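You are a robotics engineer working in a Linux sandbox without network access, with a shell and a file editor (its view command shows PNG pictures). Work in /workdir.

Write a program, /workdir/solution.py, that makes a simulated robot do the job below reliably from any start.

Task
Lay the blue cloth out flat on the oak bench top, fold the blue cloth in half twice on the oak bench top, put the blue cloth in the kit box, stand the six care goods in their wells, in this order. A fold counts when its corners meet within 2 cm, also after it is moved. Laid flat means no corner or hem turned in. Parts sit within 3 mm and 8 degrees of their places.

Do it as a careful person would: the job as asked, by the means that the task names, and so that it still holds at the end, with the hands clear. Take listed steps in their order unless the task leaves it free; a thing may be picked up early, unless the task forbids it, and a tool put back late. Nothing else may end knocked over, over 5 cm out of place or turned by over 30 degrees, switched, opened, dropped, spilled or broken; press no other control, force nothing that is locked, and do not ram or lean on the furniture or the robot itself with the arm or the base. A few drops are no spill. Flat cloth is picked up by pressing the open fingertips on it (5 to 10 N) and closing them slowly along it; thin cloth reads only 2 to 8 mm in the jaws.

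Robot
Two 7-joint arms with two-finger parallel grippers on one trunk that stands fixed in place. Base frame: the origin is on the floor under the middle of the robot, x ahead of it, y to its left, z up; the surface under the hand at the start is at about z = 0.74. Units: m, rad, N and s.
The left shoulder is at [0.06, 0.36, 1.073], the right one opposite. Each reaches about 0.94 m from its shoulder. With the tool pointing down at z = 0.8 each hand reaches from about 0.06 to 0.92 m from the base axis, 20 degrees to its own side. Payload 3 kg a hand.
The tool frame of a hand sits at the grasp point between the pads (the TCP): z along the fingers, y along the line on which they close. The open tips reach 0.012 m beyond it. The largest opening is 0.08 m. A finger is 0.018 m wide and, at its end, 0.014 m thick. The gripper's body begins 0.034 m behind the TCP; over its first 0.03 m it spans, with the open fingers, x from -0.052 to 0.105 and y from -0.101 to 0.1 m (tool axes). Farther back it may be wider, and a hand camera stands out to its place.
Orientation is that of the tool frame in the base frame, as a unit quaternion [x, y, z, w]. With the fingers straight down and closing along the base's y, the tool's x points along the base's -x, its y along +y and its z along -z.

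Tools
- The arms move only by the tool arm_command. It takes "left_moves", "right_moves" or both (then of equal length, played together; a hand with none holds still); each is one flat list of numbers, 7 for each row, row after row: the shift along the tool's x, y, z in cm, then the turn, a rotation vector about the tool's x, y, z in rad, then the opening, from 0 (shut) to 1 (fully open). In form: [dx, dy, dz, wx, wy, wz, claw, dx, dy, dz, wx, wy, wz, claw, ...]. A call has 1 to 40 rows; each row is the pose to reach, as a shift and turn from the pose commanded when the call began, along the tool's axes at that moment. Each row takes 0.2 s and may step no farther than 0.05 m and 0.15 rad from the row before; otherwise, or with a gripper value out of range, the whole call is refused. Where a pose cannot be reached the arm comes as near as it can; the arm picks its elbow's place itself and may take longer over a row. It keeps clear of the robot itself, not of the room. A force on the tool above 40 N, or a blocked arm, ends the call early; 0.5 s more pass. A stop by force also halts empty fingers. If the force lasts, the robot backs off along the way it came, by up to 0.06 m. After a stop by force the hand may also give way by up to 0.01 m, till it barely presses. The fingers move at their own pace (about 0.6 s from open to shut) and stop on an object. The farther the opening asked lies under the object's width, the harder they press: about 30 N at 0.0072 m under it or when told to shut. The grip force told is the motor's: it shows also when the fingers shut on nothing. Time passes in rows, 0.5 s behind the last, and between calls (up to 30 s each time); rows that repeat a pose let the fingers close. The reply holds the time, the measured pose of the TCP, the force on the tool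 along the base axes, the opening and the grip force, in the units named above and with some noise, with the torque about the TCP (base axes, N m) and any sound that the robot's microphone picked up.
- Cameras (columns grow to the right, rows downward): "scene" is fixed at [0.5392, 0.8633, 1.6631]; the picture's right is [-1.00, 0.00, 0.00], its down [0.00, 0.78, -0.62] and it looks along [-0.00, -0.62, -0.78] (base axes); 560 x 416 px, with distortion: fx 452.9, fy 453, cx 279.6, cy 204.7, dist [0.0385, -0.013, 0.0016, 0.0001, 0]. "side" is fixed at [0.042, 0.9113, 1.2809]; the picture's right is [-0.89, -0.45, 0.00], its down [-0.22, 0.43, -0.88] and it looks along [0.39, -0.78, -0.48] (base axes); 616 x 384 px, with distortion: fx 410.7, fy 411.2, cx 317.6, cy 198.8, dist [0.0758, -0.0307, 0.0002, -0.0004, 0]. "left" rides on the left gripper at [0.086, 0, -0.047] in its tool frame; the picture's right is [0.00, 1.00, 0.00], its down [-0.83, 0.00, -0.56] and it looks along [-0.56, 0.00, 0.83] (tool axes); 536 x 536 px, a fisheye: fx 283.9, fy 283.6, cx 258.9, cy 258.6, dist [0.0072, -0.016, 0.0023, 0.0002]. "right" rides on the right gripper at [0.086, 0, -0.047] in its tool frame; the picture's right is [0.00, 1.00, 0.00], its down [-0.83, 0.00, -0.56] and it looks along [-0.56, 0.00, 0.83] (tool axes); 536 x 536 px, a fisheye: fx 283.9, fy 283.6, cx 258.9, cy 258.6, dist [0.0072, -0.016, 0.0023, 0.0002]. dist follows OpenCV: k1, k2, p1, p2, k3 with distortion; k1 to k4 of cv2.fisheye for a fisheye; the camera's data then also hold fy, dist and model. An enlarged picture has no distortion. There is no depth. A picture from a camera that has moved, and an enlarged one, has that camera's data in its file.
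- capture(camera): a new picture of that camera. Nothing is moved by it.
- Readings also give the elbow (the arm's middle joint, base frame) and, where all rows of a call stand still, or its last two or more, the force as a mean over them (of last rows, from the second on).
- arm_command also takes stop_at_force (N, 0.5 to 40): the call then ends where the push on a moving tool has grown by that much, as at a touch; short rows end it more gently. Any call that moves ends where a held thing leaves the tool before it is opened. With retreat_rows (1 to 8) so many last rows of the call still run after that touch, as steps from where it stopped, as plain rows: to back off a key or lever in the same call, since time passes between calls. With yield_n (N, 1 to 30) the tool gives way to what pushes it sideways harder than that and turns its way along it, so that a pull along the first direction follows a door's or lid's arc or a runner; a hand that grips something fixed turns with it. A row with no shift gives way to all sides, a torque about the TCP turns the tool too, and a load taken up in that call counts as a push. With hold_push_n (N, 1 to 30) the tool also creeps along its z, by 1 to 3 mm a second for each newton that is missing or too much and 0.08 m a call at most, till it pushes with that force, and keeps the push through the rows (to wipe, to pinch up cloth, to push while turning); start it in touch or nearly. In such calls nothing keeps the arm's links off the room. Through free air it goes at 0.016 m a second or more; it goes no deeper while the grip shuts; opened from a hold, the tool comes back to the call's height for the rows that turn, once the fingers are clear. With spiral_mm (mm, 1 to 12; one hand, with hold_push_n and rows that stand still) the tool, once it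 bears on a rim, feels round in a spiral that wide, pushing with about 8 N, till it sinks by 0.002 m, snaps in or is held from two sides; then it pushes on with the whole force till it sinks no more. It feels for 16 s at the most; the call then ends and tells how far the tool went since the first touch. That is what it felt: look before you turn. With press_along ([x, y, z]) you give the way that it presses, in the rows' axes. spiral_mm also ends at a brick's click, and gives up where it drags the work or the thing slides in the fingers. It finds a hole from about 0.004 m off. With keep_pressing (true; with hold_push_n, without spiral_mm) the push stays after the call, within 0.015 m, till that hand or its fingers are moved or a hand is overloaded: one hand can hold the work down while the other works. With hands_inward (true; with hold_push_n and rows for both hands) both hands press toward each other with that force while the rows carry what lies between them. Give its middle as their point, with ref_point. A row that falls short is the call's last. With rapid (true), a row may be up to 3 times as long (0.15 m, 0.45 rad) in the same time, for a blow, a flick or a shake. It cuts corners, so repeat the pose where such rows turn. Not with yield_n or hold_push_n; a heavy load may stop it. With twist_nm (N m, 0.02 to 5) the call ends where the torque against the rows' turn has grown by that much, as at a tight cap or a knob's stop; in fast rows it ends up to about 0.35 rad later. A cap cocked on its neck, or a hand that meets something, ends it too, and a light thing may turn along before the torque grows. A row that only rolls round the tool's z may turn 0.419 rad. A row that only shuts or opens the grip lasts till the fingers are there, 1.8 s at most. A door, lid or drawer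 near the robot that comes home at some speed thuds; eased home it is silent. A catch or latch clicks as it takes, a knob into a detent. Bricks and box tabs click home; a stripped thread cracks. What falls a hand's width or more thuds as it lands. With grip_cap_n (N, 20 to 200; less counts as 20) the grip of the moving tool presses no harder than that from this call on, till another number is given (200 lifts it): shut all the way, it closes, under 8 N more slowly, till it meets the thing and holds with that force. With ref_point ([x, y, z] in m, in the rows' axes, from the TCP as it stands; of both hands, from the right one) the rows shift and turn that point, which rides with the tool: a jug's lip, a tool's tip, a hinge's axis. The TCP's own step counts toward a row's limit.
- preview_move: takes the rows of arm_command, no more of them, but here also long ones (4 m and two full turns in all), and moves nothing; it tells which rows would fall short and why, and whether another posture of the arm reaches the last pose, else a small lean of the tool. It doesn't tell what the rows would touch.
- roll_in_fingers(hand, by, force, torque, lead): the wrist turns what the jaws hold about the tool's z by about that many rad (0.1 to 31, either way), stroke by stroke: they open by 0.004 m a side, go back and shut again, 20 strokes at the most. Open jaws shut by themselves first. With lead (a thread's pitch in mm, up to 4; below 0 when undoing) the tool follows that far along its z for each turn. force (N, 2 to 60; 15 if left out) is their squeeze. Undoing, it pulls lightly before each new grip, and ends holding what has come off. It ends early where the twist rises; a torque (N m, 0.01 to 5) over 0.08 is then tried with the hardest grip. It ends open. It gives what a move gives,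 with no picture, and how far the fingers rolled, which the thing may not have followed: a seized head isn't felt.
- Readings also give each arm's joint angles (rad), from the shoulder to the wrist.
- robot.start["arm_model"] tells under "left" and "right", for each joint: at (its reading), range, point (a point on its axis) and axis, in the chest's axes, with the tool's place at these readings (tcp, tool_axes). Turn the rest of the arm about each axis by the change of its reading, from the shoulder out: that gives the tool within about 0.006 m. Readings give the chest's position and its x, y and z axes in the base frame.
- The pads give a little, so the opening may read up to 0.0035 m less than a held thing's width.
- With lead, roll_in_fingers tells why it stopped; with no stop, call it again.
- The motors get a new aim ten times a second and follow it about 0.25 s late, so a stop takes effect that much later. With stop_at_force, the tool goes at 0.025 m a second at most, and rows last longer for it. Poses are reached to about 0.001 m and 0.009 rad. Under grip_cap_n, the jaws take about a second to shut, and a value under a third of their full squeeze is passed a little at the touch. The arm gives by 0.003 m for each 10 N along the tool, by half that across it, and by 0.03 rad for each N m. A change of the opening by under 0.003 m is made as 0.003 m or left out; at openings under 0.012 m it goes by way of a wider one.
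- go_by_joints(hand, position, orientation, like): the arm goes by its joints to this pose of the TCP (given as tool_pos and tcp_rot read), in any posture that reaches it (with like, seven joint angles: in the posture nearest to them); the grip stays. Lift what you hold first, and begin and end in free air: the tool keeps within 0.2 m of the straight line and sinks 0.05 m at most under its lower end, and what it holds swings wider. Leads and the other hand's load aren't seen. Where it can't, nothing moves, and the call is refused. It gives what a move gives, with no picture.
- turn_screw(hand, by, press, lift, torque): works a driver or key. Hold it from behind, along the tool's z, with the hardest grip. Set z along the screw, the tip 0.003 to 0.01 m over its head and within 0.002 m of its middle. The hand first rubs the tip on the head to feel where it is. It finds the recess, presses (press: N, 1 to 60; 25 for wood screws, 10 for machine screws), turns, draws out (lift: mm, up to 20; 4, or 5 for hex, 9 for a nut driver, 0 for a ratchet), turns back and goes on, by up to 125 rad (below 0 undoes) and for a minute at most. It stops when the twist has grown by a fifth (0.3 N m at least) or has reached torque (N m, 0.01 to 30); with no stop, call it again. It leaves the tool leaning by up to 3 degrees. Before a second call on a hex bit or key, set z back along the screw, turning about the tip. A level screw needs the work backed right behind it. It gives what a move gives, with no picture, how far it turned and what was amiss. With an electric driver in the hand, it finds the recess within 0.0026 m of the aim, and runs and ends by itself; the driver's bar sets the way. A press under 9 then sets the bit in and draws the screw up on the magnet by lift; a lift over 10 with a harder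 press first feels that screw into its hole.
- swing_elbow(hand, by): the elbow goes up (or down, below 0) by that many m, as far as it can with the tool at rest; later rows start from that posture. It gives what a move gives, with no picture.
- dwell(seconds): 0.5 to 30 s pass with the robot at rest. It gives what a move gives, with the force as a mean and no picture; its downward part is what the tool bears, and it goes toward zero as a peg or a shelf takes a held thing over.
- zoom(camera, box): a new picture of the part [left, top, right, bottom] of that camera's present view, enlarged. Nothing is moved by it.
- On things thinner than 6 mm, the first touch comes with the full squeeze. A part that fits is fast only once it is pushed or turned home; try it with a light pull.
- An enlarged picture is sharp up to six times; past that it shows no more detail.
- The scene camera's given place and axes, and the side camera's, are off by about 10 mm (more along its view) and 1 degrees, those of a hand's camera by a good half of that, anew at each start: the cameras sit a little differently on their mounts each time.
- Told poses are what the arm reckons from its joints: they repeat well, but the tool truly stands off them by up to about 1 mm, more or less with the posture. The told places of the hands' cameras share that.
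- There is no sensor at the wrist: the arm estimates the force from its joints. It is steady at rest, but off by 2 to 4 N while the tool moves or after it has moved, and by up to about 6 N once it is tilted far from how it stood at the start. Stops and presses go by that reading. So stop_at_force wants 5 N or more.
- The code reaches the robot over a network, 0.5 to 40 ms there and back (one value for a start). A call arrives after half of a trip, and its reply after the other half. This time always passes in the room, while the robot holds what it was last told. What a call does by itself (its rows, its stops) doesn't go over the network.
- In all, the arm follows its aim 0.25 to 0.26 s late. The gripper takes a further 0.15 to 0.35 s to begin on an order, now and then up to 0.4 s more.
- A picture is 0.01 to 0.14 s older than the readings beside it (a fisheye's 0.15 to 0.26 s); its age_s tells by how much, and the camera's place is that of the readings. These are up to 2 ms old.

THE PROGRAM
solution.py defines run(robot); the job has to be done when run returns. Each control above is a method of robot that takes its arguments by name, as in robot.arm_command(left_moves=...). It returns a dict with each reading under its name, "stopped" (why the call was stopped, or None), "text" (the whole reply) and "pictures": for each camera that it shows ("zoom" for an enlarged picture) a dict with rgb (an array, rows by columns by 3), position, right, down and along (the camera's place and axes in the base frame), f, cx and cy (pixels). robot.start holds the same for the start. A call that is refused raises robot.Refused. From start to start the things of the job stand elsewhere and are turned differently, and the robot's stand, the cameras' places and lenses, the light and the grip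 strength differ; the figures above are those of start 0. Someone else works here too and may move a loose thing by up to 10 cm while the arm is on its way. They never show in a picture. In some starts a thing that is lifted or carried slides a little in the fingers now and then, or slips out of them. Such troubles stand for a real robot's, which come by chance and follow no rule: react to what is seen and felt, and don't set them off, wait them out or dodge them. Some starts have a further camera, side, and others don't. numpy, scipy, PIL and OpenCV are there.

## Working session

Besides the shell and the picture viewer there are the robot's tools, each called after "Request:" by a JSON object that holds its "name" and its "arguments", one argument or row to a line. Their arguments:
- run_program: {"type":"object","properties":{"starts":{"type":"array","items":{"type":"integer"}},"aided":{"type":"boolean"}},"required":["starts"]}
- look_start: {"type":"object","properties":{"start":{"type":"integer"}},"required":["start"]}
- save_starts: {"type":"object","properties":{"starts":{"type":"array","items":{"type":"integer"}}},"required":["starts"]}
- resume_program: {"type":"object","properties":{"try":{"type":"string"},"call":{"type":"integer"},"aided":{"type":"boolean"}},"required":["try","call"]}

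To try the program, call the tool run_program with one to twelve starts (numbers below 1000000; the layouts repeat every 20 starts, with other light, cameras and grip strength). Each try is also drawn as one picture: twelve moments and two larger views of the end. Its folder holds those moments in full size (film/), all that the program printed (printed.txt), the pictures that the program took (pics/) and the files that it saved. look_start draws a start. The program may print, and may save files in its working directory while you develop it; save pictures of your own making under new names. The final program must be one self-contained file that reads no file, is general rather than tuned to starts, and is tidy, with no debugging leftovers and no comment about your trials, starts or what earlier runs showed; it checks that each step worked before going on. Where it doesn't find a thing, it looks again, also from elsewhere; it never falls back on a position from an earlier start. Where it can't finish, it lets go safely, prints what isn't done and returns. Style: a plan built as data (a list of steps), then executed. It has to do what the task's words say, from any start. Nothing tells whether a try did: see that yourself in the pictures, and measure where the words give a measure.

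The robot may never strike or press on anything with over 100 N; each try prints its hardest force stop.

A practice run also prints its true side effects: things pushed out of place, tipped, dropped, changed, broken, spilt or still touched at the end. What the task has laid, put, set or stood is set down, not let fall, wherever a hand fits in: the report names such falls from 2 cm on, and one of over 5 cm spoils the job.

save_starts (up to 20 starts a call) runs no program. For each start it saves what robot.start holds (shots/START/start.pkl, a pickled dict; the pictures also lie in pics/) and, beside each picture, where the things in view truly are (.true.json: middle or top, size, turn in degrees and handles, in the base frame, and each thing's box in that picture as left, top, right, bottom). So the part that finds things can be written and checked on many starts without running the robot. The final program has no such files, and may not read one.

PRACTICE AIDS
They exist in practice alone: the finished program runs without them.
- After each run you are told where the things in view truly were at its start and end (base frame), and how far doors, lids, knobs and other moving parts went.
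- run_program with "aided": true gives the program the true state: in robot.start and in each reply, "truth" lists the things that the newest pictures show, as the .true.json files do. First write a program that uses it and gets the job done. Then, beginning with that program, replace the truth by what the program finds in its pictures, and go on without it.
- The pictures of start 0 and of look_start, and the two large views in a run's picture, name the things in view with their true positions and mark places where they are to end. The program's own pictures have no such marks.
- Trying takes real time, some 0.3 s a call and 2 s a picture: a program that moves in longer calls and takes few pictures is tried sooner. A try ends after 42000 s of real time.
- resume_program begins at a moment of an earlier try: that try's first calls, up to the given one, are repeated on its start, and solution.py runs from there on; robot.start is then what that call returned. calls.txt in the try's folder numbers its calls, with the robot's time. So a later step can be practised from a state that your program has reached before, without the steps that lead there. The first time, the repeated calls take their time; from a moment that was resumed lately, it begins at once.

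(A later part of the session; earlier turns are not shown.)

```bash
cd /workdir; cat src/d_shape.py src/f_goods.py
```

```text
# ---------------------------------------------------------------- the cloth's outline

CLOTH_SIDE = 0.285
BLUNT = 0.0095                  # a corner that falls this short is turned in
STEP = 0.002                    # between the points of an outline

# inward: heading of the bisector; squareness: near 1 for a right angle with straight legs
Vertex = namedtuple("Vertex", "index xy inward angle squareness")
# xy: where two hems would meet; short: how far before that the cloth ends
Tip = namedtuple("Tip", "xy outward short")


def cross(a, b):
    return a[..., 0] * b[..., 1] - a[..., 1] * b[..., 0]


class Shape:
    """The outline of the cloth from above, counter-clockwise."""

    def __init__(self, outline):
        ring = np.vstack([outline, outline[:1]])
        run = np.r_[0, np.cumsum(norm(np.diff(ring, axis=0)))]
        points = np.array([np.interp(np.arange(0, run[-1], STEP), run, column) for column in ring.T]).T
        area = cross(points, np.roll(points, -1, 0)).sum() / 2
        self.points, self.area = points[::int(np.sign(area))], abs(area)
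        self.share = self.area / CLOTH_SIDE ** 2
        moments = cv2.moments(np.float32(self.points))
        self.middle = np.array([moments["m10"], moments["m01"]]) / moments["m00"]
        self.frame = frame = cv2.boxPoints(cv2.minAreaRect(np.float32(self.points * 1000))) / 1000
        self.centre = frame.mean(0)
        self.sides = sorted((frame[1] - frame[0], frame[2] - frame[1]), key=norm)
        self.missing = norm(frame[:, None] - self.points).min(1).max()      # of the worst corner of the frame
        self.vertices = self.find_vertices()
        self.corners = [max(self.vertices, key=lambda v: v.xy @ (corner - self.centre), default=None) for corner in frame]

    def stretch(self, first, last):
        return self.points[np.arange(first, last + 1) % len(self.points)]

    def find_vertices(self, leg=14):
        ahead, behind = (np.roll(self.points, k, 0) - self.points for k in (-leg, leg))
        angle = np.arctan2(cross(ahead, behind), (ahead * behind).sum(1)) % (2 * np.pi)
        sharpest = np.min([np.roll(angle, k) for k in range(-leg, leg + 1)], axis=0)
        vertices = []
        for i in np.flatnonzero((angle == sharpest) & (angle < 2.4)):
            legs = [self.stretch(i + 2, i + 25), self.stretch(i - 25, i - 2)[::-1]]
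            opening = (heading(legs[1][-1] - legs[1][0]) - heading(legs[0][-1] - legs[0][0])) % (2 * np.pi)
            squareness = np.exp(-((opening - np.pi / 2) / 0.35) ** 2 - (max(map(bulge, legs)) / 0.005) ** 2)
            vertices.append(Vertex(i, self.points[i], heading(ahead[i]) + angle[i] / 2, angle[i], squareness))
        return vertices

    def bulge_between(self, a, b):
        """How far the outline strays from the straight line between two vertices, on the nearer way round."""
        i, j = sorted((a.index, b.index))
        return min(bulge(self.stretch(i, j)), bulge(self.stretch(j, i + len(self.points))))

    def spans(self, apart):
        """The lengths between corners that are so many apart: 1 for the hems, 2 for the diagonals."""
        places = np.array([corner.xy for corner in self.corners])
        return norm(places - np.roll(places, -apart, 0))

    def is_nearly_square(self):
        return (self.share > 0.80 and len(self.vertices) >= 4 and self.spans(1).min() > 0.17 and self.missing < 0.055
                and norm(self.sides[1]) < CLOTH_SIDE + 0.035 and max(tip.short for tip in self.tips()) < 0.035)

    def tip_at(self, corner):
        """Extends the two hems near a corner of the frame until they meet."""
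        outward = unit(heading(corner - self.centre))
        near = self.points[np.abs(norm(self.points - corner) - 0.075) < 0.03]
        hems = [near[side * cross(near - corner, outward) > 0] for side in (1, -1)]
        (p, u), (q, v) = ((hem.mean(0), np.linalg.svd(hem - hem.mean(0))[2][0]) for hem in hems)
        meet = p + u * cross(q - p, v) / cross(u, v)
        return Tip(meet, outward, float(((meet - self.points) @ outward).min()))

    def tips(self):
        return [self.tip_at(corner) for corner in self.frame]

    def middle_lines(self):
        """The middle of the four corners, and the two lines that join the middles of opposite hems."""
        places = np.array([corner.xy for corner in self.corners])
        middles = (places + np.roll(places, -1, 0)) / 2
        return places.mean(0), middles[:2] - middles[2:]

    def is_flat(self, slack):
        """Whether all four tips show, and no hem or diagonal is short by more than this."""
        return (self.is_nearly_square() and self.share > 0.93 and max(tip.short for tip in self.tips()) < BLUNT
                and max(corner.angle for corner in self.corners) < 2.0 and self.spans(1).min() > CLOTH_SIDE - slack
                and self.spans(2).min() > np.sqrt(2) * (CLOTH_SIDE - slack))

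    def is_oblong(self, short, long, within):
        """Whether it fills a rectangle of this size out to its corners."""
        size = norm(np.array(self.sides))
        return bool(len(self.vertices) >= 4 and np.abs(size - [short, long]).max() < within
                    and self.missing < within + 0.004 and self.area > (size[0] - within) * (size[1] - within))


def bulge(points):
    chord = points[-1] - points[0]
    return np.abs(cross(points - points[0], chord)).max() / max(norm(chord), 1e-6)


def pair_merit(shape, a, b):
    """How likely two vertices are the ends of one hem."""
    length = norm(a.xy - b.xy)
    hem = np.exp(-(shape.bulge_between(a, b) / 0.025) ** 2 - ((length - CLOTH_SIDE + 0.005) / 0.03) ** 2)
    pointed = sum(min(2.4 - vertex.angle, 0.8) for vertex in (a, b))
    return a.squareness + b.squareness + 2 * hem + 0.5 * pointed + 2 * (1 - abs(length / CLOTH_SIDE - 1))

# ---------------------------------------------------------------- handling the goods

HOVER_Z = 0.88
GENTLY = 0.025                  # m a row, with a good in the fingers
PITCHES = (0, -0.1, -0.2, -0.32, -0.45, -0.56, 0.15, 0.3, 0.45, 0.56)
YAWS = np.arange(-2.5, 2.51, 0.2)       # from the middle of the wrist's range

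# span: of the good between the fingers; height: of the TCP over the floor; across: from the yaw to a lying good's axis
Hold = namedtuple("Hold", "good span height pitch across", defaults=(None,))


def standing_holds(good):
    """On the body, yet high enough for the fingertips to clear the box."""
    return [Hold(good, good.width, max(0.035, good.height - 0.030) + 0.007 * abs(pitch), pitch) for pitch in PITCHES]


def lying_holds(good):
    """By the sides, or by the ends."""
    return [Hold(good, good.height if quarter % 2 else good.width, max(good.width / 2, 0.0145) + 0.004 * abs(pitch),
                 pitch, quarter * np.pi / 2)
            for quarter, pitch in product(range(4), (0, -0.2, 0.2, -0.4, 0.35, -0.55, 0.45, -0.7))]


def raising_holds(good):
    """A slanting hold on a lying good, and the same hold once the good stands: the hand leans as far as it can."""
    height = min(good.width / 2 + 0.009, 0.025)
    lying = np.arctan2(0.034, 0.052) + np.arcsin((height - 0.0015) / np.hypot(0.034, 0.052))
    upright = np.pi / 2 - lying - 0.05
    from_foot = max(0.105 * np.sin(upright) - 0.034 * np.cos(upright) + 0.003, 0.035)
    return Hold(good, good.width, height, -lying, 0.0), Hold(good, good.width, from_foot, upright)


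def pose_for(hold, xy, floor, yaw):
    yaw = wrap(yaw, middle_yaw("right", xy))
    return pitched(xy, floor + hold.height, yaw, hold.pitch, min(hold.span + 0.016, FULL_GAP))


def comes_down_to(pose):
    return in_reach("right", pose) and in_reach("right", pose._replace(z=CLEAR_Z))


class Goods:
    """Picks the care goods up with the right hand and sets them down again."""

    def __init__(self, arms, room):
        self.arms, self.room = arms, room
        self.hold = None            # how the last good was gripped
        self.missed = []            # the poses in which a grip has failed since then

    def misses_like(self, pose):
        return sum(norm(np.subtract(pose, other)[:6] * [12, 12, 0, 0.5, 1, 1]) < 0.17 for other in self.missed)

    def best_pose(self, options, xy, floor, axis=UP):
        """Of these holds and yaws for a good at xy, the roomiest and plainest: its pose, the hold and the room."""
        middle, posts = middle_yaw("right", xy), self.room.posts(but=options[0][0].good)
        posts = posts[(norm(posts[:, :2] - xy) < 0.16) & (np.abs(posts[:, 3] - floor) > 0.001)]
        rated = []
        for hold, yaw in options:
            pose = pose_for(hold, xy, floor, yaw)
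            if comes_down_to(pose):
                free = clearance(pose, posts, self.arms.walls)
                cost = (0.012 * abs(hold.pitch) + 0.001 * abs(pose.yaw - middle + 0.6) + 0.2 * hold.span
                        + 0.004 * self.misses_like(pose) + 0.015 * np.abs(turned(axis[:2], -yaw)).min())
                rated.append((min(free, 0.012) - cost - (free < 0.001), pose, hold, free))
        if not rated:
            raise Trouble(f"no pose reaches the {options[0][0].good.name}")
        return max(rated, key=lambda option: option[0])[1:]

    def any_yaw(self, holds, xy, floor):
        return self.best_pose(list(product(holds, middle_yaw("right", xy) + YAWS)), xy, floor)

    def sight_pose(self, pose):
        """A hovering pose, as the given one is turned, with the camera as nearly over it as can be."""
        hover = pose._replace(z=HOVER_Z)
        ahead = 0.13 * np.tan(max(pitch_of(pose) - 0.1, 0.0))
        offset = rotation_of(hover).apply(CAMERA_ON_TOOL)[:2] + ahead * unit(pose.yaw)
        for share in (1.0, 0.7, 0.4):
            moved = shifted(hover, -share * offset)
            if in_reach("right", moved) and clearance(moved, self.room.bystanders, self.arms.walls) > 0.015:
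                return moved
        return hover

    def find(self, good):
        """Looks at the good from close by, aslant and from above, and tells how it stands or lies."""
        arms, room = self.arms, self.room
        for _ in range(3):
            room.overview(good)
            pose, *_ = self.any_yaw(standing_holds(good), room.goods[good], max(room.floors_at(room.goods[good])))
            arms.reach(pose._replace(z=CLEAR_Z), rest=1)
            aslant = arms.look("right")
            unseen = room.look_for_goods([aslant], [good])
            xy = room.goods[good]
            if not unseen and norm(xy - xy_of(pose)) < 0.03:
                arms.go({"right": [self.sight_pose(shifted(pose, xy - xy_of(pose)))]}, rest=1)
                placement = locate([aslant, arms.look("right")], good, xy, room.floors_at(xy), room.by_box(xy))
                if placement.fit > 0.3:
                    room.goods[good] = middle_of_good(good, placement)[:2]
                    return placement
            self.missed.append(pose)
        raise Trouble(f"the {good.name} was not where it had been seen")

    def hover_over(self, good, placement, pose):
        """Brings the open fingers just over the good; returns the pose, moved to where the good is seen from there."""
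        arms = self.arms
        ends = placement.foot[2] + np.array([0, good.height]) * placement.axis[2]
        over = pose._replace(z=ends.max() + good.width / 2 * norm(placement.axis[:2]) + TIP + 0.014)
        if abs(pose.yaw - arms.pose("right").yaw) > 0.6:
            arms.reach(over, rest=1)
        else:
            arms.go({"right": arms.route("right", over)[1:]}, rest=1)
        seen = fit_level([Silhouette(arms.look("right"), good, middle_of_good(good, placement))], placement)
        along, across = turned((seen.foot - placement.foot)[:2], -pose.yaw)
        sure = 1.0 if stands(placement) else 0.5
        if seen.fit < 0.6 * sure * placement.fit or np.hypot(along * sure, across) > 0.01:
            raise Trouble(f"the {good.name} was not where it had been seen")
        return shifted(pose, turned((0.7 * along * sure ** 2, 0.7 * across), pose.yaw))

    def grip(self, placement, pose, hold):
        arms = self.arms
        self.missed.append(pose)
        pose = self.hover_over(hold.good, placement, pose)
        if stands(placement):
            arms.go({"right": [pose]}, step=0.012, rest=1)
        elif self.lower(pose, arms.pose("right").z) > max(0.006, 0.4 * hold.good.width):
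            raise Trouble(f"the fingers do not fit round the {hold.good.name}")
        else:
            arms.move({"right": [pose._replace(z=max(pose.z, arms.pose("right").z + 0.002))]})
        arms.set_gap(["right"], 0.0)
        self.hold = hold
        self.check_hold()
        self.missed = []
        arms.go({"right": [arms.pose("right")._replace(z=CLEAR_Z)]}, step=GENTLY)
        self.check_hold()

    def pick(self, good, placement):
        """Picks the good up as it stands or lies; one that leans, by its sides and nearer its upper end."""
        middle, slope = middle_of_good(good, placement), placement.axis[2]
        if stands(placement):
            pose, hold, free = self.any_yaw(standing_holds(good), middle[:2], placement.foot[2])
        else:
            point = middle + 0.3 * good.height * slope * placement.axis
            holds = [hold for hold in lying_holds(good) if abs(slope) < 0.2 or hold.span == good.width]
            options = [(hold, heading(placement.axis) - hold.across + askew) for hold in holds
                       for askew in ((0, -0.2, 0.2, -0.4, 0.4) if hold.span == good.width else (0,))]
            pose, hold, free = self.best_pose(options, point[:2], self.room.floor_under(good, point), placement.axis)
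        if free < (0.001 if stands(placement) else -0.004):
            raise Trouble(f"there is no room round the {good.name}")
        self.grip(placement, pose, hold)

    def is_holding(self):
        arms = self.arms
        return self.hold and arms.asked_gap["right"] == 0 and -0.007 < arms.gap("right") - self.hold.span < 0.004

    def check_hold(self):
        if not self.is_holding():
            raise Trouble(f"the {self.hold.good.name} is not in the fingers")

    def lower(self, pose, from_z):
        """Lowers the hand towards the pose until something touches; returns how high above the pose that was."""
        arms = self.arms
        arms.go({"right": [pose._replace(z=from_z)]}, step=GENTLY, rest=1)
        arms.go({"right": [pose._replace(z=from_z)]})
        arms.move({"right": [pose._replace(z=pose.z - 0.001)]}, step=0.0025, rest=1, stop_at_force=6)
        return arms.pose("right").z - pose.z

    def release(self):
        arms, hold = self.arms, self.hold
        pose = arms.pose("right")._replace(gap=min(hold.span + 0.016, FULL_GAP))
        if self.room.clearance(pose, but=hold.good) < 0.003:
            pose = pose._replace(gap=hold.span + 0.009)
        arms.set_gap(["right"], pose.gap)
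        arms.go({"right": [pose._replace(z=pose.z + 0.04)]}, step=0.015)
        arms.go({"right": [pose._replace(z=CLEAR_Z)]})
        self.room.goods[hold.good] = xy_of(pose)

    def set_down(self, pose):
        """Carries the held good there, lowers it onto the bench and lets go."""
        pose = pose._replace(z=pose.z - 0.002, gap=0.0)
        self.arms.reach(pose._replace(z=CLEAR_Z), step=GENTLY)
        self.check_hold()
        if self.lower(pose, pose.z + 0.04) > 0.008:
            self.lower(pose, self.arms.pose("right").z + 0.002)
        self.check_hold()
        self.release()

    def set_aside(self):
        """Sets the held good down beside the box, out of the cloth's way."""
        room = self.room
        spots = np.array(list(product(np.arange(room.edges[0] + 0.05, room.edges[1] - 0.12, 0.01),
                                      np.arange(room.edges[2] + 0.13, room.bay[1] + 0.02, 0.01))))
        xy = self.freest(spots[(norm(spots - room.bay) > 0.15) & (np.abs(norm(spots - SHOULDER["right"][:2]) - 0.55) < 0.19)])
        self.set_down(self.any_yaw([self.hold], xy, BENCH_Z)[0])

    def freest(self, spots):
        """Of these spots, one with room round it."""
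        room = self.room
        if not len(spots):
            raise Trouble("there is no free spot in reach")
        posts = room.posts(but=self.hold.good)
        free = (norm(spots[:, None] - posts[:, :2]) - posts[:, 2] + 0.04 * (posts[:, 3] <= BOX_TOP_Z)).min(1)
        return spots[np.argmax(np.minimum(free, 0.10) + 0.3 * np.minimum(spots[:, 0] - room.edges[0], 0.10)
                               + 0.1 * np.minimum(norm(spots - room.bay), 0.22)
                               - 0.02 * norm(spots - room.wells[self.hold.good]))]

    def set_in_the_open(self, yaws):
        """Sets the held good down left of the box, far out, where the hand can lean most; yaws are from the way out."""
        room, shoulder = self.room, SHOULDER["right"][:2]
        for radius in (0.76, 0.72, 0.68, 0.62, 0.55):
            spots = [xy for xy in shoulder + radius * unit(np.arange(0.3, 0.95, 0.05)).T
                     if room.edges[0] + 0.1 < xy[0] < room.edges[1] - 0.15 and xy[1] > room.bay[1]
                     and room.beyond_box(xy) > 0.12]
            if spots:
                xy = self.freest(np.array(spots))
                options = [(self.hold, yaw) for yaw in heading(xy - shoulder) + np.array(yaws)
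                           if comes_down_to(pose_for(self.hold, xy, BENCH_Z, yaw))]
                if options:
                    return self.set_down(self.best_pose(options[:2], xy, BENCH_Z)[0])
        raise Trouble("there is no free spot in reach")

    def raise_up(self, good, placement):
        """Stands a fallen good up; if it does not lie right for that, only lays it down so that it does."""
        lying, upright = raising_holds(good)
        xy = (placement.foot + upright.height * placement.axis)[:2]
        pose = pose_for(lying, xy, BENCH_Z, heading(placement.axis))
        outward = unit(heading(xy - SHOULDER["right"][:2]))
        if (not self.room.by_box(xy) and placement.axis[:2] @ outward < -0.5 and comes_down_to(pose)
                and self.room.clearance(pose, but=good) > 0.001 and self.misses_like(pose) < 2):
            self.grip(placement, pose, lying)
            self.hold = upright
            self.set_in_the_open((0, -0.4, 0.4))
        else:
            self.pick(good, placement)
            self.set_in_the_open([np.pi + turn - self.hold.across for turn in (-0.5, -0.65, -0.15)])

    def aim_at_well(self, good):
        """Looks at the well and at the good in the fingers; returns the pose that seats the good."""
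        arms, room = self.arms, self.room
        for attempt in range(4):
            pose = self.any_yaw([self.hold], room.wells[good], WELL_FLOOR_Z)[0]._replace(gap=0.0)
            arms.reach(self.sight_pose(pose)._replace(z=CLEAR_Z + 0.08 * (attempt % 2)), step=GENTLY, rest=1)
            self.check_hold()
            view, foot = arms.look("right"), arms.pose("right")[:3] - self.hold.height * UP
            moved, held = room.follow_box(view), fit_slide(view, good, foot)
            if held.fit < 0.55:
                raise Trouble(f"the {good.name} has shifted in the fingers")
            if moved is not None and moved < 0.01 and attempt % 2 == 0:
                return shifted(pose, room.wells[good] - xy_of(pose), max(foot[2] - held.foot[2] - 0.003, 0.0))
        raise Trouble(f"the well of the {good.name} is not to be seen")

    def seat(self, good):
        """Stands the held good in its well, feeling for it if the foot meets the rim."""
        arms = self.arms
        pose = self.aim_at_well(good)
        if self.room.clearance(pose._replace(gap=good.width + 0.009), but=good) < 0.0005:
            raise Trouble(f"there is no room round the well of the {good.name}")
        arms.go({"right": [pose._replace(z=CLEAR_Z)]}, step=GENTLY)
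        bottom = pose.z - 0.001
        self.lower(pose._replace(z=bottom), bottom + INSERT_Z - WELL_FLOOR_Z + 0.026)
        for attempt in range(5):
            self.check_hold()
            here = arms.pose("right")
            if here.z - bottom < 0.009:
                self.release()
                self.room.seated.add(good)
                return
            if here.z - bottom < 0.024 and attempt % 2 == 0:
                down = rotation_of(here).inv().apply(-UP)
                arms.move({"right": [here]}, rest=1, hold_push_n=10, spiral_mm=4, press_along=[float(v) for v in down])
            else:
                self.lower(here._replace(z=bottom), here.z + 0.002)
        raise Trouble(f"the {good.name} did not go into its well")

    def clear_away(self, good):
        """Sets the good aside if it is in the cloth's way."""
        room = self.room
        if good not in room.goods or self.hold and self.hold.good == good:
            room.overview(good)
        if room.in_cloths_way(room.goods[good]):
            self.pick(good, self.find(good))
            self.set_aside()

    def stand_in_well(self, good):
        room = self.room
        for _ in range(5):
            if good in room.seated:
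                return
            placement = self.find(good)
            if not stands(placement):
                self.raise_up(good, placement)
            elif norm(room.goods[good] - room.wells[good]) < 0.007 and placement.foot[2] < INSERT_Z - 0.008:
                room.seated.add(good)
            else:
                self.pick(good, placement)
                return self.seat(good)
        raise Trouble(f"the {good.name} does not stay upright")

    def check_all(self):
        """Looks into the box once more, from two sides: no well may be empty and no good elsewhere."""
        room = self.room
        middle = room.wells_middle()
        views = [room.look_down(middle + [shift, 0], 0.0, 0.28) for shift in (0.03, -0.11)]
        empty = [find_wells(view, middle - 0.12, middle + 0.12)[:, :2] for view in views]
        for good, well in room.wells.items():
            xy = find_good(views, good, room.edges)
            if all((norm(wells - well) < 0.006).any() for wells in empty) or xy is not None and norm(xy - well) > 0.04:
                room.seated.discard(good)
        if len(room.seated) < len(GOODS):
            raise Trouble("not every good stands in its well")

    def let_go(self):
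        """Rises, and sets what the fingers hold down on the bench: beside the box, else wherever the hand is."""
        arms = self.arms
        if arms.asked_gap["right"] == 0 and arms.pose("right").z < 0.81 and self.missed:
            arms.set_gap(["right"], self.missed[-1].gap)
        arms.move({"right": [arms.pose("right")._replace(z=max(arms.pose("right").z, CLEAR_Z))]}, step=GENTLY)
        for put_down in (self.set_aside, self.set_down_here):
            if self.hold and arms.asked_gap["right"] == 0 and arms.gap("right") > 0.005:
                with suppress(Trouble):
                    put_down()

    def set_down_here(self):
        self.lower(self.arms.pose("right")._replace(z=BENCH_Z + self.hold.height), CLEAR_Z)
        self.release()
```

```bash
cd /workdir; cat src/e_room.py; ls dev; cat dev/hooks.py dev/res.py dev/k.py dev/full.py
```

```text
# ---------------------------------------------------------------- what is where

BAY_FROM_WELLS = 0.145          # from the middle of the wells to the middle of the cloth's compartment
BAY_SIDE = 0.182
BOX_TOP_Z = 0.766


class Room:
    """The bench, the box, the goods and the bystanders, as last seen."""

    def __init__(self, arms):
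        self.arms = arms
        self.edges = None           # near x, far x, right y, left y
        self.wells = {}             # good -> place of its well
        self.bay = None             # middle of the cloth's compartment
        self.goods = {}             # good -> place
        self.seated = set()
        self.bystanders = np.zeros((0, 4))
        self.work = None            # middle of the square on which the cloth is worked

    def survey(self):
        """Looks over the bench with both hands, and calibrates their cameras on its edges."""
        arms = self.arms
        views = {h: [arms.look(h)] for h in HANDS}
        for x, y, yaw, height in ((0.54, 0.30, 0.0, 0.42), (0.62, 0.24, np.pi / 2, 0.29), (0.53, 0.26, np.pi, 0.39)):
            arms.travel({h: view_pose(h, (x, y * SIDE[h]), -SIDE[h] * yaw, height) for h in HANDS}, rest=1)
            for h in HANDS:
                views[h].append(arms.look(h))
        arms.mount, self.edges = calibrate(views)
        arms.walls = (self.edges[1] + 0.005, self.edges[2] - 0.005)
        views = views["left"] + views["right"]
        self.measure_box(self.find_box(views[4:]))
        self.look_for_goods(views)
        self.bystanders = self.find_bystanders(views)
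        left_of_box = self.bay[1] + BAY_SIDE / 2 + 0.055 + CLOTH_SIDE / 2
        self.work = np.array([max(self.edges[0] + 0.04 + CLOTH_SIDE / 2, 0.55), max(left_of_box, 0.08)])

    def look_down(self, xy, yaw, height, lean=0.3):
        """A picture of the right hand's camera from over this place."""
        self.arms.reach(view_pose("right", xy, yaw, height, lean), within=0.06, rest=1)
        return self.arms.look("right")

    def find_box(self, views):
        """Roughly where the wells are, in these views or else in closer ones."""
        closer = (self.look_down((self.edges[0] + x, y), 0.0, 0.27) for y in (-0.4, -0.2, 0.0) for x in (0.2, 0.35))
        for view in chain(views, closer):
            wells = find_wells(view, self.edges[[0, 2]], self.edges[[1, 3]], 0.001)
            if len(wells) >= 4:
                return np.median(wells[:, :2], axis=0)
        raise Trouble("the wells are not in view")

    def measure_box(self, around):
        """Looks at the wells from several sides, which also refines the right camera's mount."""
        arms, views, sightings = self.arms, [], []
        arms.park_left()
        for yaw, back in ((np.pi, 0.0), (np.pi / 2, 0.0), (0.0, 0.0), (0.0, 0.07), (np.pi / 4, 0.02), (2.3, 0.04)):
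            arms.reach(pitched(around - back * unit(yaw), 0.91, yaw, 0), within=0.06, rest=1)
            view = arms.look("right")
            wells = find_wells(view, around - 0.22, around + 0.22)
            if len(wells) == len(GOODS):
                around = wells[:, :2].mean(0)
                views.append(view)
                sightings.append(wells)
            if len(views) == 4:
                break
        if len(views) < 3:
            raise Trouble("the six wells were not seen from several sides")
        arms.mount["right"], places = refine_mount(views, sightings, arms.mount["right"])
        self.wells = dict(zip(sorted(GOODS, key=lambda good: good.width), places))
        across = np.linalg.svd(places - places.mean(0))[2][1]
        bays = places.mean(0) + BAY_FROM_WELLS * np.array([across, -across])
        colours = sum(warmth(view.sample(view.colour, at_height(bays[None], BENCH_Z))[0]) for view in views)
        self.bay = bays[np.argmin(colours)]

    def find_bystanders(self, views, grain=0.005):
        """Posts round whatever hides the oak from every view, besides the cloth, the box and the goods."""
        low, high = self.edges[[0, 2]] + 0.02, self.edges[[1, 3]] - 0.02
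        plans = np.array([view.plan(low, high, BENCH_Z, grain) for view in views])
        oak = (warmth(plans) > 0.12) & (warmth(plans) < 0.42)
        blue = (warmth(plans) < -0.12) & (plans[..., 1] > plans[..., 0])
        disc = cv2.getStructuringElement(cv2.MORPH_ELLIPSE, (9, 9))
        cloth = cv2.dilate((~oak.any(0) & (blue.sum(0) > 1)).astype(np.uint8), disc)
        hidden = cv2.morphologyEx((~oak.any(0) & (cloth == 0)).astype(np.uint8), cv2.MORPH_OPEN, disc)
        known = np.array([self.bay, self.wells_middle(), *self.goods.values()])
        rims = [rim[::2] for rim, _ in outlines(hidden, low, grain) if norm(rim.mean(0) - known).min() > 0.08]
        return np.array([[*xy, 0.006, BENCH_Z + 0.10] for rim in rims for xy in rim]).reshape(-1, 4)

    def wells_middle(self):
        return np.mean(list(self.wells.values()), axis=0)

    def box_heading(self):
        return heading(self.wells_middle() - self.bay)

    def follow_box(self, view, least=1):
        """Moves the box, as remembered, onto the empty wells in this view. Returns how far, or None if too few show."""
        seen = find_wells(view, self.wells_middle() - 0.2, self.wells_middle() + 0.2)
        empty = [good for good in GOODS if good not in self.seated]
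        known = np.array([self.wells[good] for good in empty]).reshape(-1, 2)
        alike = np.abs(seen[:, 2:] - [good.width + WELL_PLAY for good in empty]) < 0.003
        options = []
        for (i, k), turn in product(np.argwhere(alike), np.arange(-0.6, 0.61, 0.02)):
            moved = turned(known - known[k], turn) + seen[i, :2]
            near = alike * np.maximum(0.005 - norm(seen[:, None, :2] - moved), 0)
            change = 0.01 * norm(moved - known).mean() + 0.005 * abs(turn)
            options.append((near.sum() - change, turn, np.argwhere(near > 0).tolist()))
        _, turn, pairs = max(options, default=(0, 0, []))
        if len(pairs) < least:
            return None
        now, before = (places[index, :2] for places, index in zip((seen, known), np.transpose(pairs)))

        def follow(xy):
            return turned(xy - before.mean(0), turn) + now.mean(0)

        self.bay = follow(self.bay)
        self.wells = {good: follow(xy) for good, xy in self.wells.items()}
        self.wells.update({empty[k]: seen[i, :2] for i, k in pairs})
        self.goods.update({good: self.wells[good] for good in self.seated})
        return norm(now - before).max()

    def look_at_box(self):
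        """Finds the box again while its wells are empty."""
        for yaw, height in ((np.pi / 2, 0.26), (0.0, 0.36), (np.pi, 0.36)):
            if self.follow_box(self.look_down(self.wells_middle(), yaw, height), least=4) is not None:
                return
        raise Trouble("the box is not to be seen")

    def look_for_goods(self, views, goods=GOODS):
        """Updates the places of the goods that these views show; returns those that they don't."""
        found = {good: find_good(views, good, self.edges) for good in goods}
        self.goods.update({good: xy for good, xy in found.items() if xy is not None})
        return [good for good, xy in found.items() if xy is None]

    def overview(self, good):
        """Looks for the loose goods from high up, and from elsewhere too, until this one has been seen."""
        near, (_, y) = self.edges[0], self.wells_middle()
        last = self.goods.get(good, self.bay)
        self.arms.park_left()
        for xy, yaw, height in (((max(near + 0.22, 0.5), y + 0.05), 0.0, 0.37), ((near + 0.25, y + 0.3), 0.0, 0.37),
                                (last - [0.08, 0], 0.0, 0.26), ((near + 0.15, y + 0.1), np.pi / 2, 0.37),
                                (last + [0, 0.08], np.pi / 2, 0.26), ((near + 0.3, y - 0.05), np.pi, 0.37)):
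            view = self.look_down(xy, yaw, height, 0.4)
            if good not in self.look_for_goods([view], [g for g in GOODS if g not in self.seated]):
                return
        raise Trouble(f"the {good.name} is not to be seen")

    def beyond_box(self, xy):
        """How far outside the box's rim that is; below 0 inside."""
        along, across = turned(xy - self.bay, -self.box_heading())
        return max(abs(across), -along, along - 0.11) - 0.097

    def by_box(self, xy):
        """Whether a fallen good there may rest on the box, or lean on it."""
        return self.beyond_box(xy) < 0.03

    def floors_at(self, xy):
        """The heights on which a good may stand about there."""
        in_bay = (xy - self.bay) @ unit(self.box_heading()) < BAY_SIDE / 2
        inside = [BENCH_Z + 0.005, BENCH_Z + 0.012] if in_bay else [WELL_FLOOR_Z, INSERT_Z]
        return [BENCH_Z] * int(self.beyond_box(xy) > -0.008) + inside * int(self.beyond_box(xy) < 0.003)

    def floor_under(self, good, point):
        """The height down to which the fingers may go at this point on the axis of a fallen good."""
        posts = self.posts(but=good)
        tops = posts[(norm(posts[:, :2] - point[:2]) < 0.015) & (posts[:, 3] < point[2] + 0.004), 3]
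        seen = point[2] - good.width / 2 + 0.002
        raised = self.by_box(point[:2]) and seen > tops.max(initial=BENCH_Z) + 0.005
        return seen if raised else tops.max(initial=BENCH_Z)

    def posts(self, but=None):
        """Everything that stands on the bench, as upright posts."""
        rows = [[*xy, good.width / 2, BENCH_Z + good.height + 0.004 * (good in self.seated)]
                for good, xy in self.goods.items() if good != but]
        for u, v in product(np.arange(-0.09, 0.201, 0.01), np.arange(-0.09, 0.091, 0.01)):
            rim = max(-u, abs(v), u - 0.11) > 0.085
            if rim or u > 0.085:
                rows.append([*(self.bay + turned((u, v), self.box_heading())), 0.006, BOX_TOP_Z if rim else INSERT_Z])
        return np.concatenate([rows, self.bystanders])

    def clearance(self, pose, but=None):
        posts = self.posts(but)
        return clearance(pose, posts[norm(posts[:, :2] - xy_of(pose)) < 0.16], self.arms.walls)

    def goods_clearance(self, pose):
        posts = self.posts()
        return clearance(pose, posts[posts[:, 3] > BOX_TOP_Z], self.arms.walls)

    def in_cloths_way(self, xy):
        """Whether a good there would stand on the work square, or between it and the box."""
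        return xy[1] > self.work[1] - 0.26 or (abs(xy[0] - self.bay[0]) < 0.12 and xy[1] > self.bay[1] - 0.09)

e1.py
e10.py
e11.py
e12.py
e2.py
e3.py
e4.py
e5.py
e6.py
e7.py
e8.py
e9.py
fold.py
full.py
g_cloth_008.txt
goods_test.py
hooks.py
k.py
lib.py
res.py
x.py
y.py
z.py

# ================= development hooks
import time as _time, pickle as _pickle
_T0=_time.time(); _N=[0,0]; _ARMS=[None]; TAG=['']
_print=print
def log(*a):
    with open('log.txt','a') as f, np.printoptions(precision=4,suppress=True,linewidth=200): _print(*a,file=f)
def truth(name):
    for t in _ARMS[0].readings.get('truth') or []:
        if t['name']==name: return t
_TR={}
_call=Arms.call
def _logged(self,control,**kw):
    _ARMS[0]=self
    try: r=_call(self,control,**kw)
    except Trouble as e:
        log('REFUSED',control,e); raise
    _N[0]+=1
    for t in r.get('truth') or []: _TR[t['name']]=t
    if control in('capture','zoom'):
        _N[1]+=1; cam=kw['camera']; c=truth('blue cloth')
        _pickle.dump({'pic':r['pictures'][cam if control=='capture' else 'zoom'],'cloth':c,'mount':self.mount.get(cam),'truth':r.get('truth'),'st':{k:v for k,v in self.readings.items() if k not in('pictures','text','truth')}},open(f'snap{_N[1]:03d}_{TAG[0]}_{cam}.pkl','wb'))
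        log(f'#{_N[0]} snap{_N[1]} {cam} {TAG[0]}',(c.get('own_corners'),c.get('lies_open'),c.get('top_z')) if c else '')
    else:
        hs=[h for h in HANDS if h+'_moves' in kw or kw.get('hand')==h]
        n=max([len(kw.get(h+'_moves',[]))//7 for h in HANDS])
        msg=f"#{_N[0]} {control if control!='arm_command' else ''} n={n} {({k:v for k,v in kw.items() if 'moves' not in k and k not in('like','position','orientation','press_along')}) or ''} real={_time.time()-_T0:.0f} clk={r.get('clock')}"
        if control=='preview_move': msg+=' '+r['text']
        else:
            for h in hs: msg+=f" {h[0].upper()}={np.round(self.pose(h)[:6],4).tolist()} F={r.get(h+'_force')} o={r.get(h+'_opening')} g={r.get(h+'_gripper_force')} e={r.get(h+'_elbow')[1]} q3={r.get(h+'_joint angles')[2]}"
            if r.get('stopped'): msg+=' STOP '+str(r['stopped'])[:200]
            extra=[l for l in r['text'].split('\n') if any(w in l for w in('short','reach','sound','heard','limit','left the')) and not r.get('stopped')]
            if extra: msg+='\nTEXT '+' | '.join(extra)[:400]
        log(msg)
    return r
Arms.call=_logged
_STARTS={(0.6581,0.2306):0,(0.4804,0.0669):1,(0.483,0.0473):2,(0.5956,0.2632):3,(0.676,0.1743):4,(0.5148,0.1834):5,(0.4802,0.0689):6,(0.5914,0.1984):7,(0.4807,0.2654):8,(0.5423,0.1109):9,(0.6035,0.1539):10,(0.6719,0.0375):11,(0.5235,0.2892):12,(0.5981,0.2269):13,(0.5152,0.0684):14,(0.603,0.1384):15,(0.4085,-0.0387):16,(0.4698,0.2728):17,(0.6165,0.19):18,(0.4077,0.0501):19}
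def start_id(robot):
    p=np.array(robot.start['left_tool_pos'][:2]); return min(_STARTS.items(),key=lambda kv:np.linalg.norm(p-kv[0]))[1]
def thing(robot,name):
    return [t for t in robot.start['truth'] if t['name']==name][0]

def report(tag,s=None):
    t=_TR['blue cloth']; c=np.array(t['own_corners'])
    log('SHAPE',tag,*(('area',round(s.area/CLOTH_SIDE**2,3),'frame',np.int32(norm(np.array(s.sides))*1000),'miss',int(s.missing*1000),*((np.int32(s.spans(1)*1000),np.int32(s.spans(2)[:2]*1000)) if s.is_nearly_square() else ())) if s else ()),'| open',t['lies_open'],'top',t['top_z'],np.int32([1000*norm(c[i]-c[j]) for i,j in((0,1),(1,2),(2,3),(3,0),(0,2),(1,3))]),np.int32(np.round((c-c.mean(0))[:,:2]*1000)).tolist())
def rebuild(robot,base,gaps=None):
    import glob,re
    a=Arms(robot); room=Room(a); d=f'/workdir/runs/{base}'
    for h in HANDS: a.mount[h]=_pickle.load(open(sorted(glob.glob(f'{d}/snap*see*_{h}.pkl'))[-1],'rb'))['mount']
    l=[l for l in open(d+'/log.txt') if l.startswith('edges')][0]; v=np.array(list(map(float,re.findall(r'-?\d+\.\d*',l))))
    room.edges,room.bay,room.work=v[:4],v[4:6],v[6:8]; a.walls=(v[1]+.005,v[2]-.005)
    room.wells={g:room.bay+[0,-.145] for g in GOODS}
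    for f in sorted(glob.glob(f'{d}/snap*.pkl')):
        for t in _pickle.load(open(f,'rb'))['truth'] or []: _TR[t['name']]=t
    room.goods={g:np.array(_TR[g.name]['centre'][:2]) for g in GOODS}
    C=Cloth(a,room); C.shape=True
    a.asked_gap={h:a.gap(h) if a.gap(h)>.01 else 0.0 for h in HANDS}
    return a,room,C
def variant():
    import fcntl
    with open('/workdir/queue.txt','r+') as f:
        fcntl.flock(f,fcntl.LOCK_EX); L=f.read().strip().split('\n'); f.seek(0); f.truncate(); f.write('\n'.join(L[1:]))
    log('VARIANT',L[0]); return eval('dict('+L[0]+')')
V={}
def corners(): return np.array(_TR['blue cloth']['own_corners'])
def tell(tag):
    c=corners(); t=_TR['blue cloth']; log('RES',tag,'open',t['lies_open'],np.int32([1000*norm(c[i]-c[j]) for i,j in((0,1),(1,2),(2,3),(3,0),(0,2),(1,3))]),np.int32(1000*(c-[0,0,.74])).tolist())
def closeup(a,k,tag,size=50):
    TAG[0]=tag; r=a.call('capture',camera='scene'); p=r['pictures']['scene']; tell(tag)
    for cam in('scene','side'):
        p=a.robot.start['pictures'].get(cam) if cam=='side' and 'pictures' in a.robot.start else p
        if cam=='side':
            try: p=a.call('capture',camera='side')['pictures']['side']
            except Trouble: continue
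        d=(corners()[k]-p['position']); u=p['cx']+p['f']*(d@p['right'])/(d@p['along']); v=p['cy']+p['f']*(d@p['down'])/(d@p['along'])
        with suppress(Trouble): a.call('zoom',camera=cam,box=[int(u-size),int(v-size),int(u+size),int(v+size)])
def near_look(a,C,h,k,tag):
    c=corners(); out=unit(heading(c[k,:2]-c[:,:2].mean(0))); yaw=wrap(heading(-out),middle_yaw(h,c[k,:2])); o='right' if h=='left' else 'left'
    for y in(yaw,yaw+np.pi):
        p=Pose(*c[k,:2],.80,wrap(y,middle_yaw(h,c[k,:2])))
        if in_reach(h,p): a.travel({h:p,o:C.aside(o)},rest=1); TAG[0]=tag; a.look(h); return
def run(robot):
    V.update(variant()); a,room,C=rebuild(robot,'053_start62'); Sp=Spreader(C); TAG[0]='see'; s=C.see(room.work); tell('begin')
    c=corners(); vs=[min(s.vertices,key=lambda v:norm(v.xy-c[k,:2])) for k in(2,1)]
    poses=C.pinch_pair([(v.xy+.035*unit(v.inward),v.inward,PINCH_GAP) for v in vs],SWINGS)[1]; C.pinch(poses); m=middle_of(poses); turn=0; start=np.array([.72,.1]); way=np.array([-1.,0])
    a.go(C.carry(poses,[(m+(start-m)*k**2,.1+.24*k**.5,0) for k in np.linspace(.1,1,5)],a.span()),within=.04,rest=3); w=a.span()
    closeup(a,3,'hang')
    for rep in range(2):
        now={h:a.pose(h) for h in HANDS}
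        a.move({h:[shifted(now[h],(dx,0),dz) for dx,dz in([(-.06,0),(.06,0)]*3+[(0,0)] if rep==0 else [(0,.09),(0,-.03)]*3+[(0,0)])] for h in HANDS},step=.13,rest=4,rapid=True)
        closeup(a,3,f'shake{rep}')
    start=np.array([.78,.1]); end=room.work+way*.11
    a.go(C.carry(poses,[(start+(end-start)*k,h,0) for k,h in((0,.29),(.35,.235),(.92,.035),(1,.03))],w),step=.035); a.set_gap(HANDS,PINCH_GAP); C.rise(HANDS)
    TAG[0]='see'; s=C.see(room.work); tell('over'); near_look(a,C,'left',3,'near')
    for rep in range(2):
        c=corners(); out=unit(heading(c[3,:2]-c[1,:2])); edge=((s.points-c[3,:2])@out).max(); log('RES edge',edge)
        if edge<.008: break
        poses=C.pinch_pair([(c[3,:2]+.004*out,heading(out),0.),(c[3,:2]-.22*out,heading(out),0.)],SWINGS)[1]; C.come_down(poses)
        C.press_and_slide({'left':out*(2*edge+.005),'right':out*0},0.); TAG[0]='see'; s=C.see(room.work); tell('slid'); near_look(a,C,'left',3,'near')
import sys as _sys
V={}
def minutes(): return (_time.time()-_T0)/60
def safely(fn,*a,**k):
    try: fn(*a,**k)
    except Late: raise
    except Exception as e: log('HOOKERR',repr(e))
def after(owner,name,fn):
    f=getattr(owner,name) if owner else globals()[name]
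    def g(*a,**k):
        r=f(*a,**k); safely(fn,r,*a,**k); return r
    setattr(owner,name,g) if owner else globals().__setitem__(name,g)
def before(owner,name,fn):
    f=getattr(owner,name)
    def g(*a,**k): safely(fn,*a,**k); return f(*a,**k)
    setattr(owner,name,g)
def found(good,p):
    t=_TR.get(good.name)
    if t: log('found',good.name,'stands' if stands(p) else 'lies','fit',round(p.fit,2),'err',np.round((middle_of_good(good,p)-t['centre'])*1000,1),'tilt',t.get('tilt'),round(np.degrees(np.arccos(p.axis[2]))),'yaw',t.get('yaw'),round(np.degrees(heading(p.axis))))
_K=[0]; _ACT=['']
def _seen(s,*a,**k):
    who=_sys._getframe(3).f_code.co_name; up=_sys._getframe(4).f_code.co_name
    tag={'fold_first':'f1','check_stowed':'box','lay_pack':'f2' if up=='fold_second' else 'turn'}.get(who)
    if not tag: tag=_K[0]; _K[0]+=1
    if 'blue cloth' in _TR: report(tag,s)
after(Cloth,'see',_seen)
after(Room,'survey',lambda r,s:log('edges',s.edges,'bay',s.bay,'work',s.work))
after(None,'locate',lambda r,v,g,*a:found(g,r))
after(None,'fit_slide',lambda r,v,g,f:log('slide',round((r.foot-f)[2]*1000),'fit',round(r.fit,2)))
after(Room,'follow_box',lambda r,*a,**k:log('follow',r))
after(None,'fit_level',lambda r,s,p:_sys._getframe(3).f_code.co_name=='hover_over' and found(s[0].good,r))
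before(Goods,'grip',lambda s,pl,p,h:log('pick',h.good.name,np.array(p[:6]),h[1:]))
before(Goods,'release',lambda s:log('release',np.array(s.arms.pose('right')[:3])))
before(Cloth,'check_hold',lambda s,hs:log('hold',{h:s.arms.gap(h) for h in hs}))
before(Spreader,'smooth',lambda s,sh:_ACT.__setitem__(0,'SMOOTH '+str([round(t.short*1000) for t in sh.tips()])))
before(Spreader,'tow',lambda s,sh,aloft:_ACT.__setitem__(0,f'TOW {aloft}'))
before(Spreader,'stretch_and_lay',lambda s,sh,p,o:_ACT.__setitem__(0,f'LAY {o} {s.stalls}'))
def _down(s,poses): log(_ACT[0] or 'DOWN',[np.array(p[:4]) for p in (poses or {}).values()]); _ACT[0]=''
before(Cloth,'come_down',_down)
def print(*a): _print(*a); log('TROUBLE' if a[0].startswith('while') else 'FAILED' if a[0].startswith('could') else 'RESULT',*a)
class Late(Exception): pass
def _late(*a):
    if minutes()>V.get('limit',85): raise Late
before(Spreader,'rehang',_late); before(Spreader,'smooth',_late)
_oblong=Shape.is_oblong; _TURNS=[0]
def _ob(self,a,b,w):
    if _sys._getframe(1).f_code.co_name=='neaten':
        log('NEAT',_oblong(self,a,b,w))
        if _sys._getframe(1).f_locals['done']+1<V.get('turns',1): return False
    return _oblong(self,a,b,w)
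Shape.is_oblong=_ob
def traced(plan):
    def act(step):
        log('STEP',step.name,'call',_N[0]); TAG[0]='see_'+'-'.join(step.name.split()[:3:2]+step.name.split()[-1:]); step.action()
    return [s._replace(action=partial(act,s)) for s in plan]
def topple(a,room,G,C,seed):
    R='right'; rng=np.random.default_rng(seed)
    s=C.see(); poses=C.pinch_one('left',s.middle,0.,.05,(0,.5,-.5,1,-1)); C.pinch(poses); a.go(C.carry(poses,[(s.middle,.2,0),(room.work+[0,.38],.1,0),(room.work+[0,.38],.04,0)])); a.set_gap(['left'],.05)
    for k,g in enumerate(GOODS):
        TAG[0]='top'
        try:
            G.pick(g,G.find(g)); p=a.pose(R); xy=xy_of(p)+(room.wells[g]-xy_of(p))*rng.uniform(.2,1.1); xy[0]=max(xy[0],room.edges[0]+.15)
            a.reach(within_reach(R,pitched(xy,.85,p.yaw,.5,0.))); a.set_gap([R],.07); a.call('dwell',seconds=2); a.look(R); log('LYING',_TR[g.name])
        except Trouble as e: log('TOPPLE',e)
def run(robot):
    V.update(variant()); a=Arms(robot); plan=make_plan(a); room=plan[0].action.__self__; G=plan[-2].action.__self__; C=plan[7].action.__self__.cloth; plan=traced(plan)
    try:
        if V.get('topple'): execute(plan[:1]); topple(a,room,G,C,V['topple']); log('UNDONE',execute(plan[-8:-1]))
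        elif V.get('quick'): execute(plan[:1]); C.see(); log('UNDONE',execute(plan[-3:-2]))
        else: log('UNDONE',execute(plan))
    except Late: log('LATE')
    a.travel({h:parked(h) for h in HANDS}); a.call('capture',camera='scene')
    for g in GOODS: t=_TR[g.name]; log('END',g.name,t['centre'],t.get('tilt'),np.round((t['centre'][:2]-room.wells[g])*1000))
    report('end')
```

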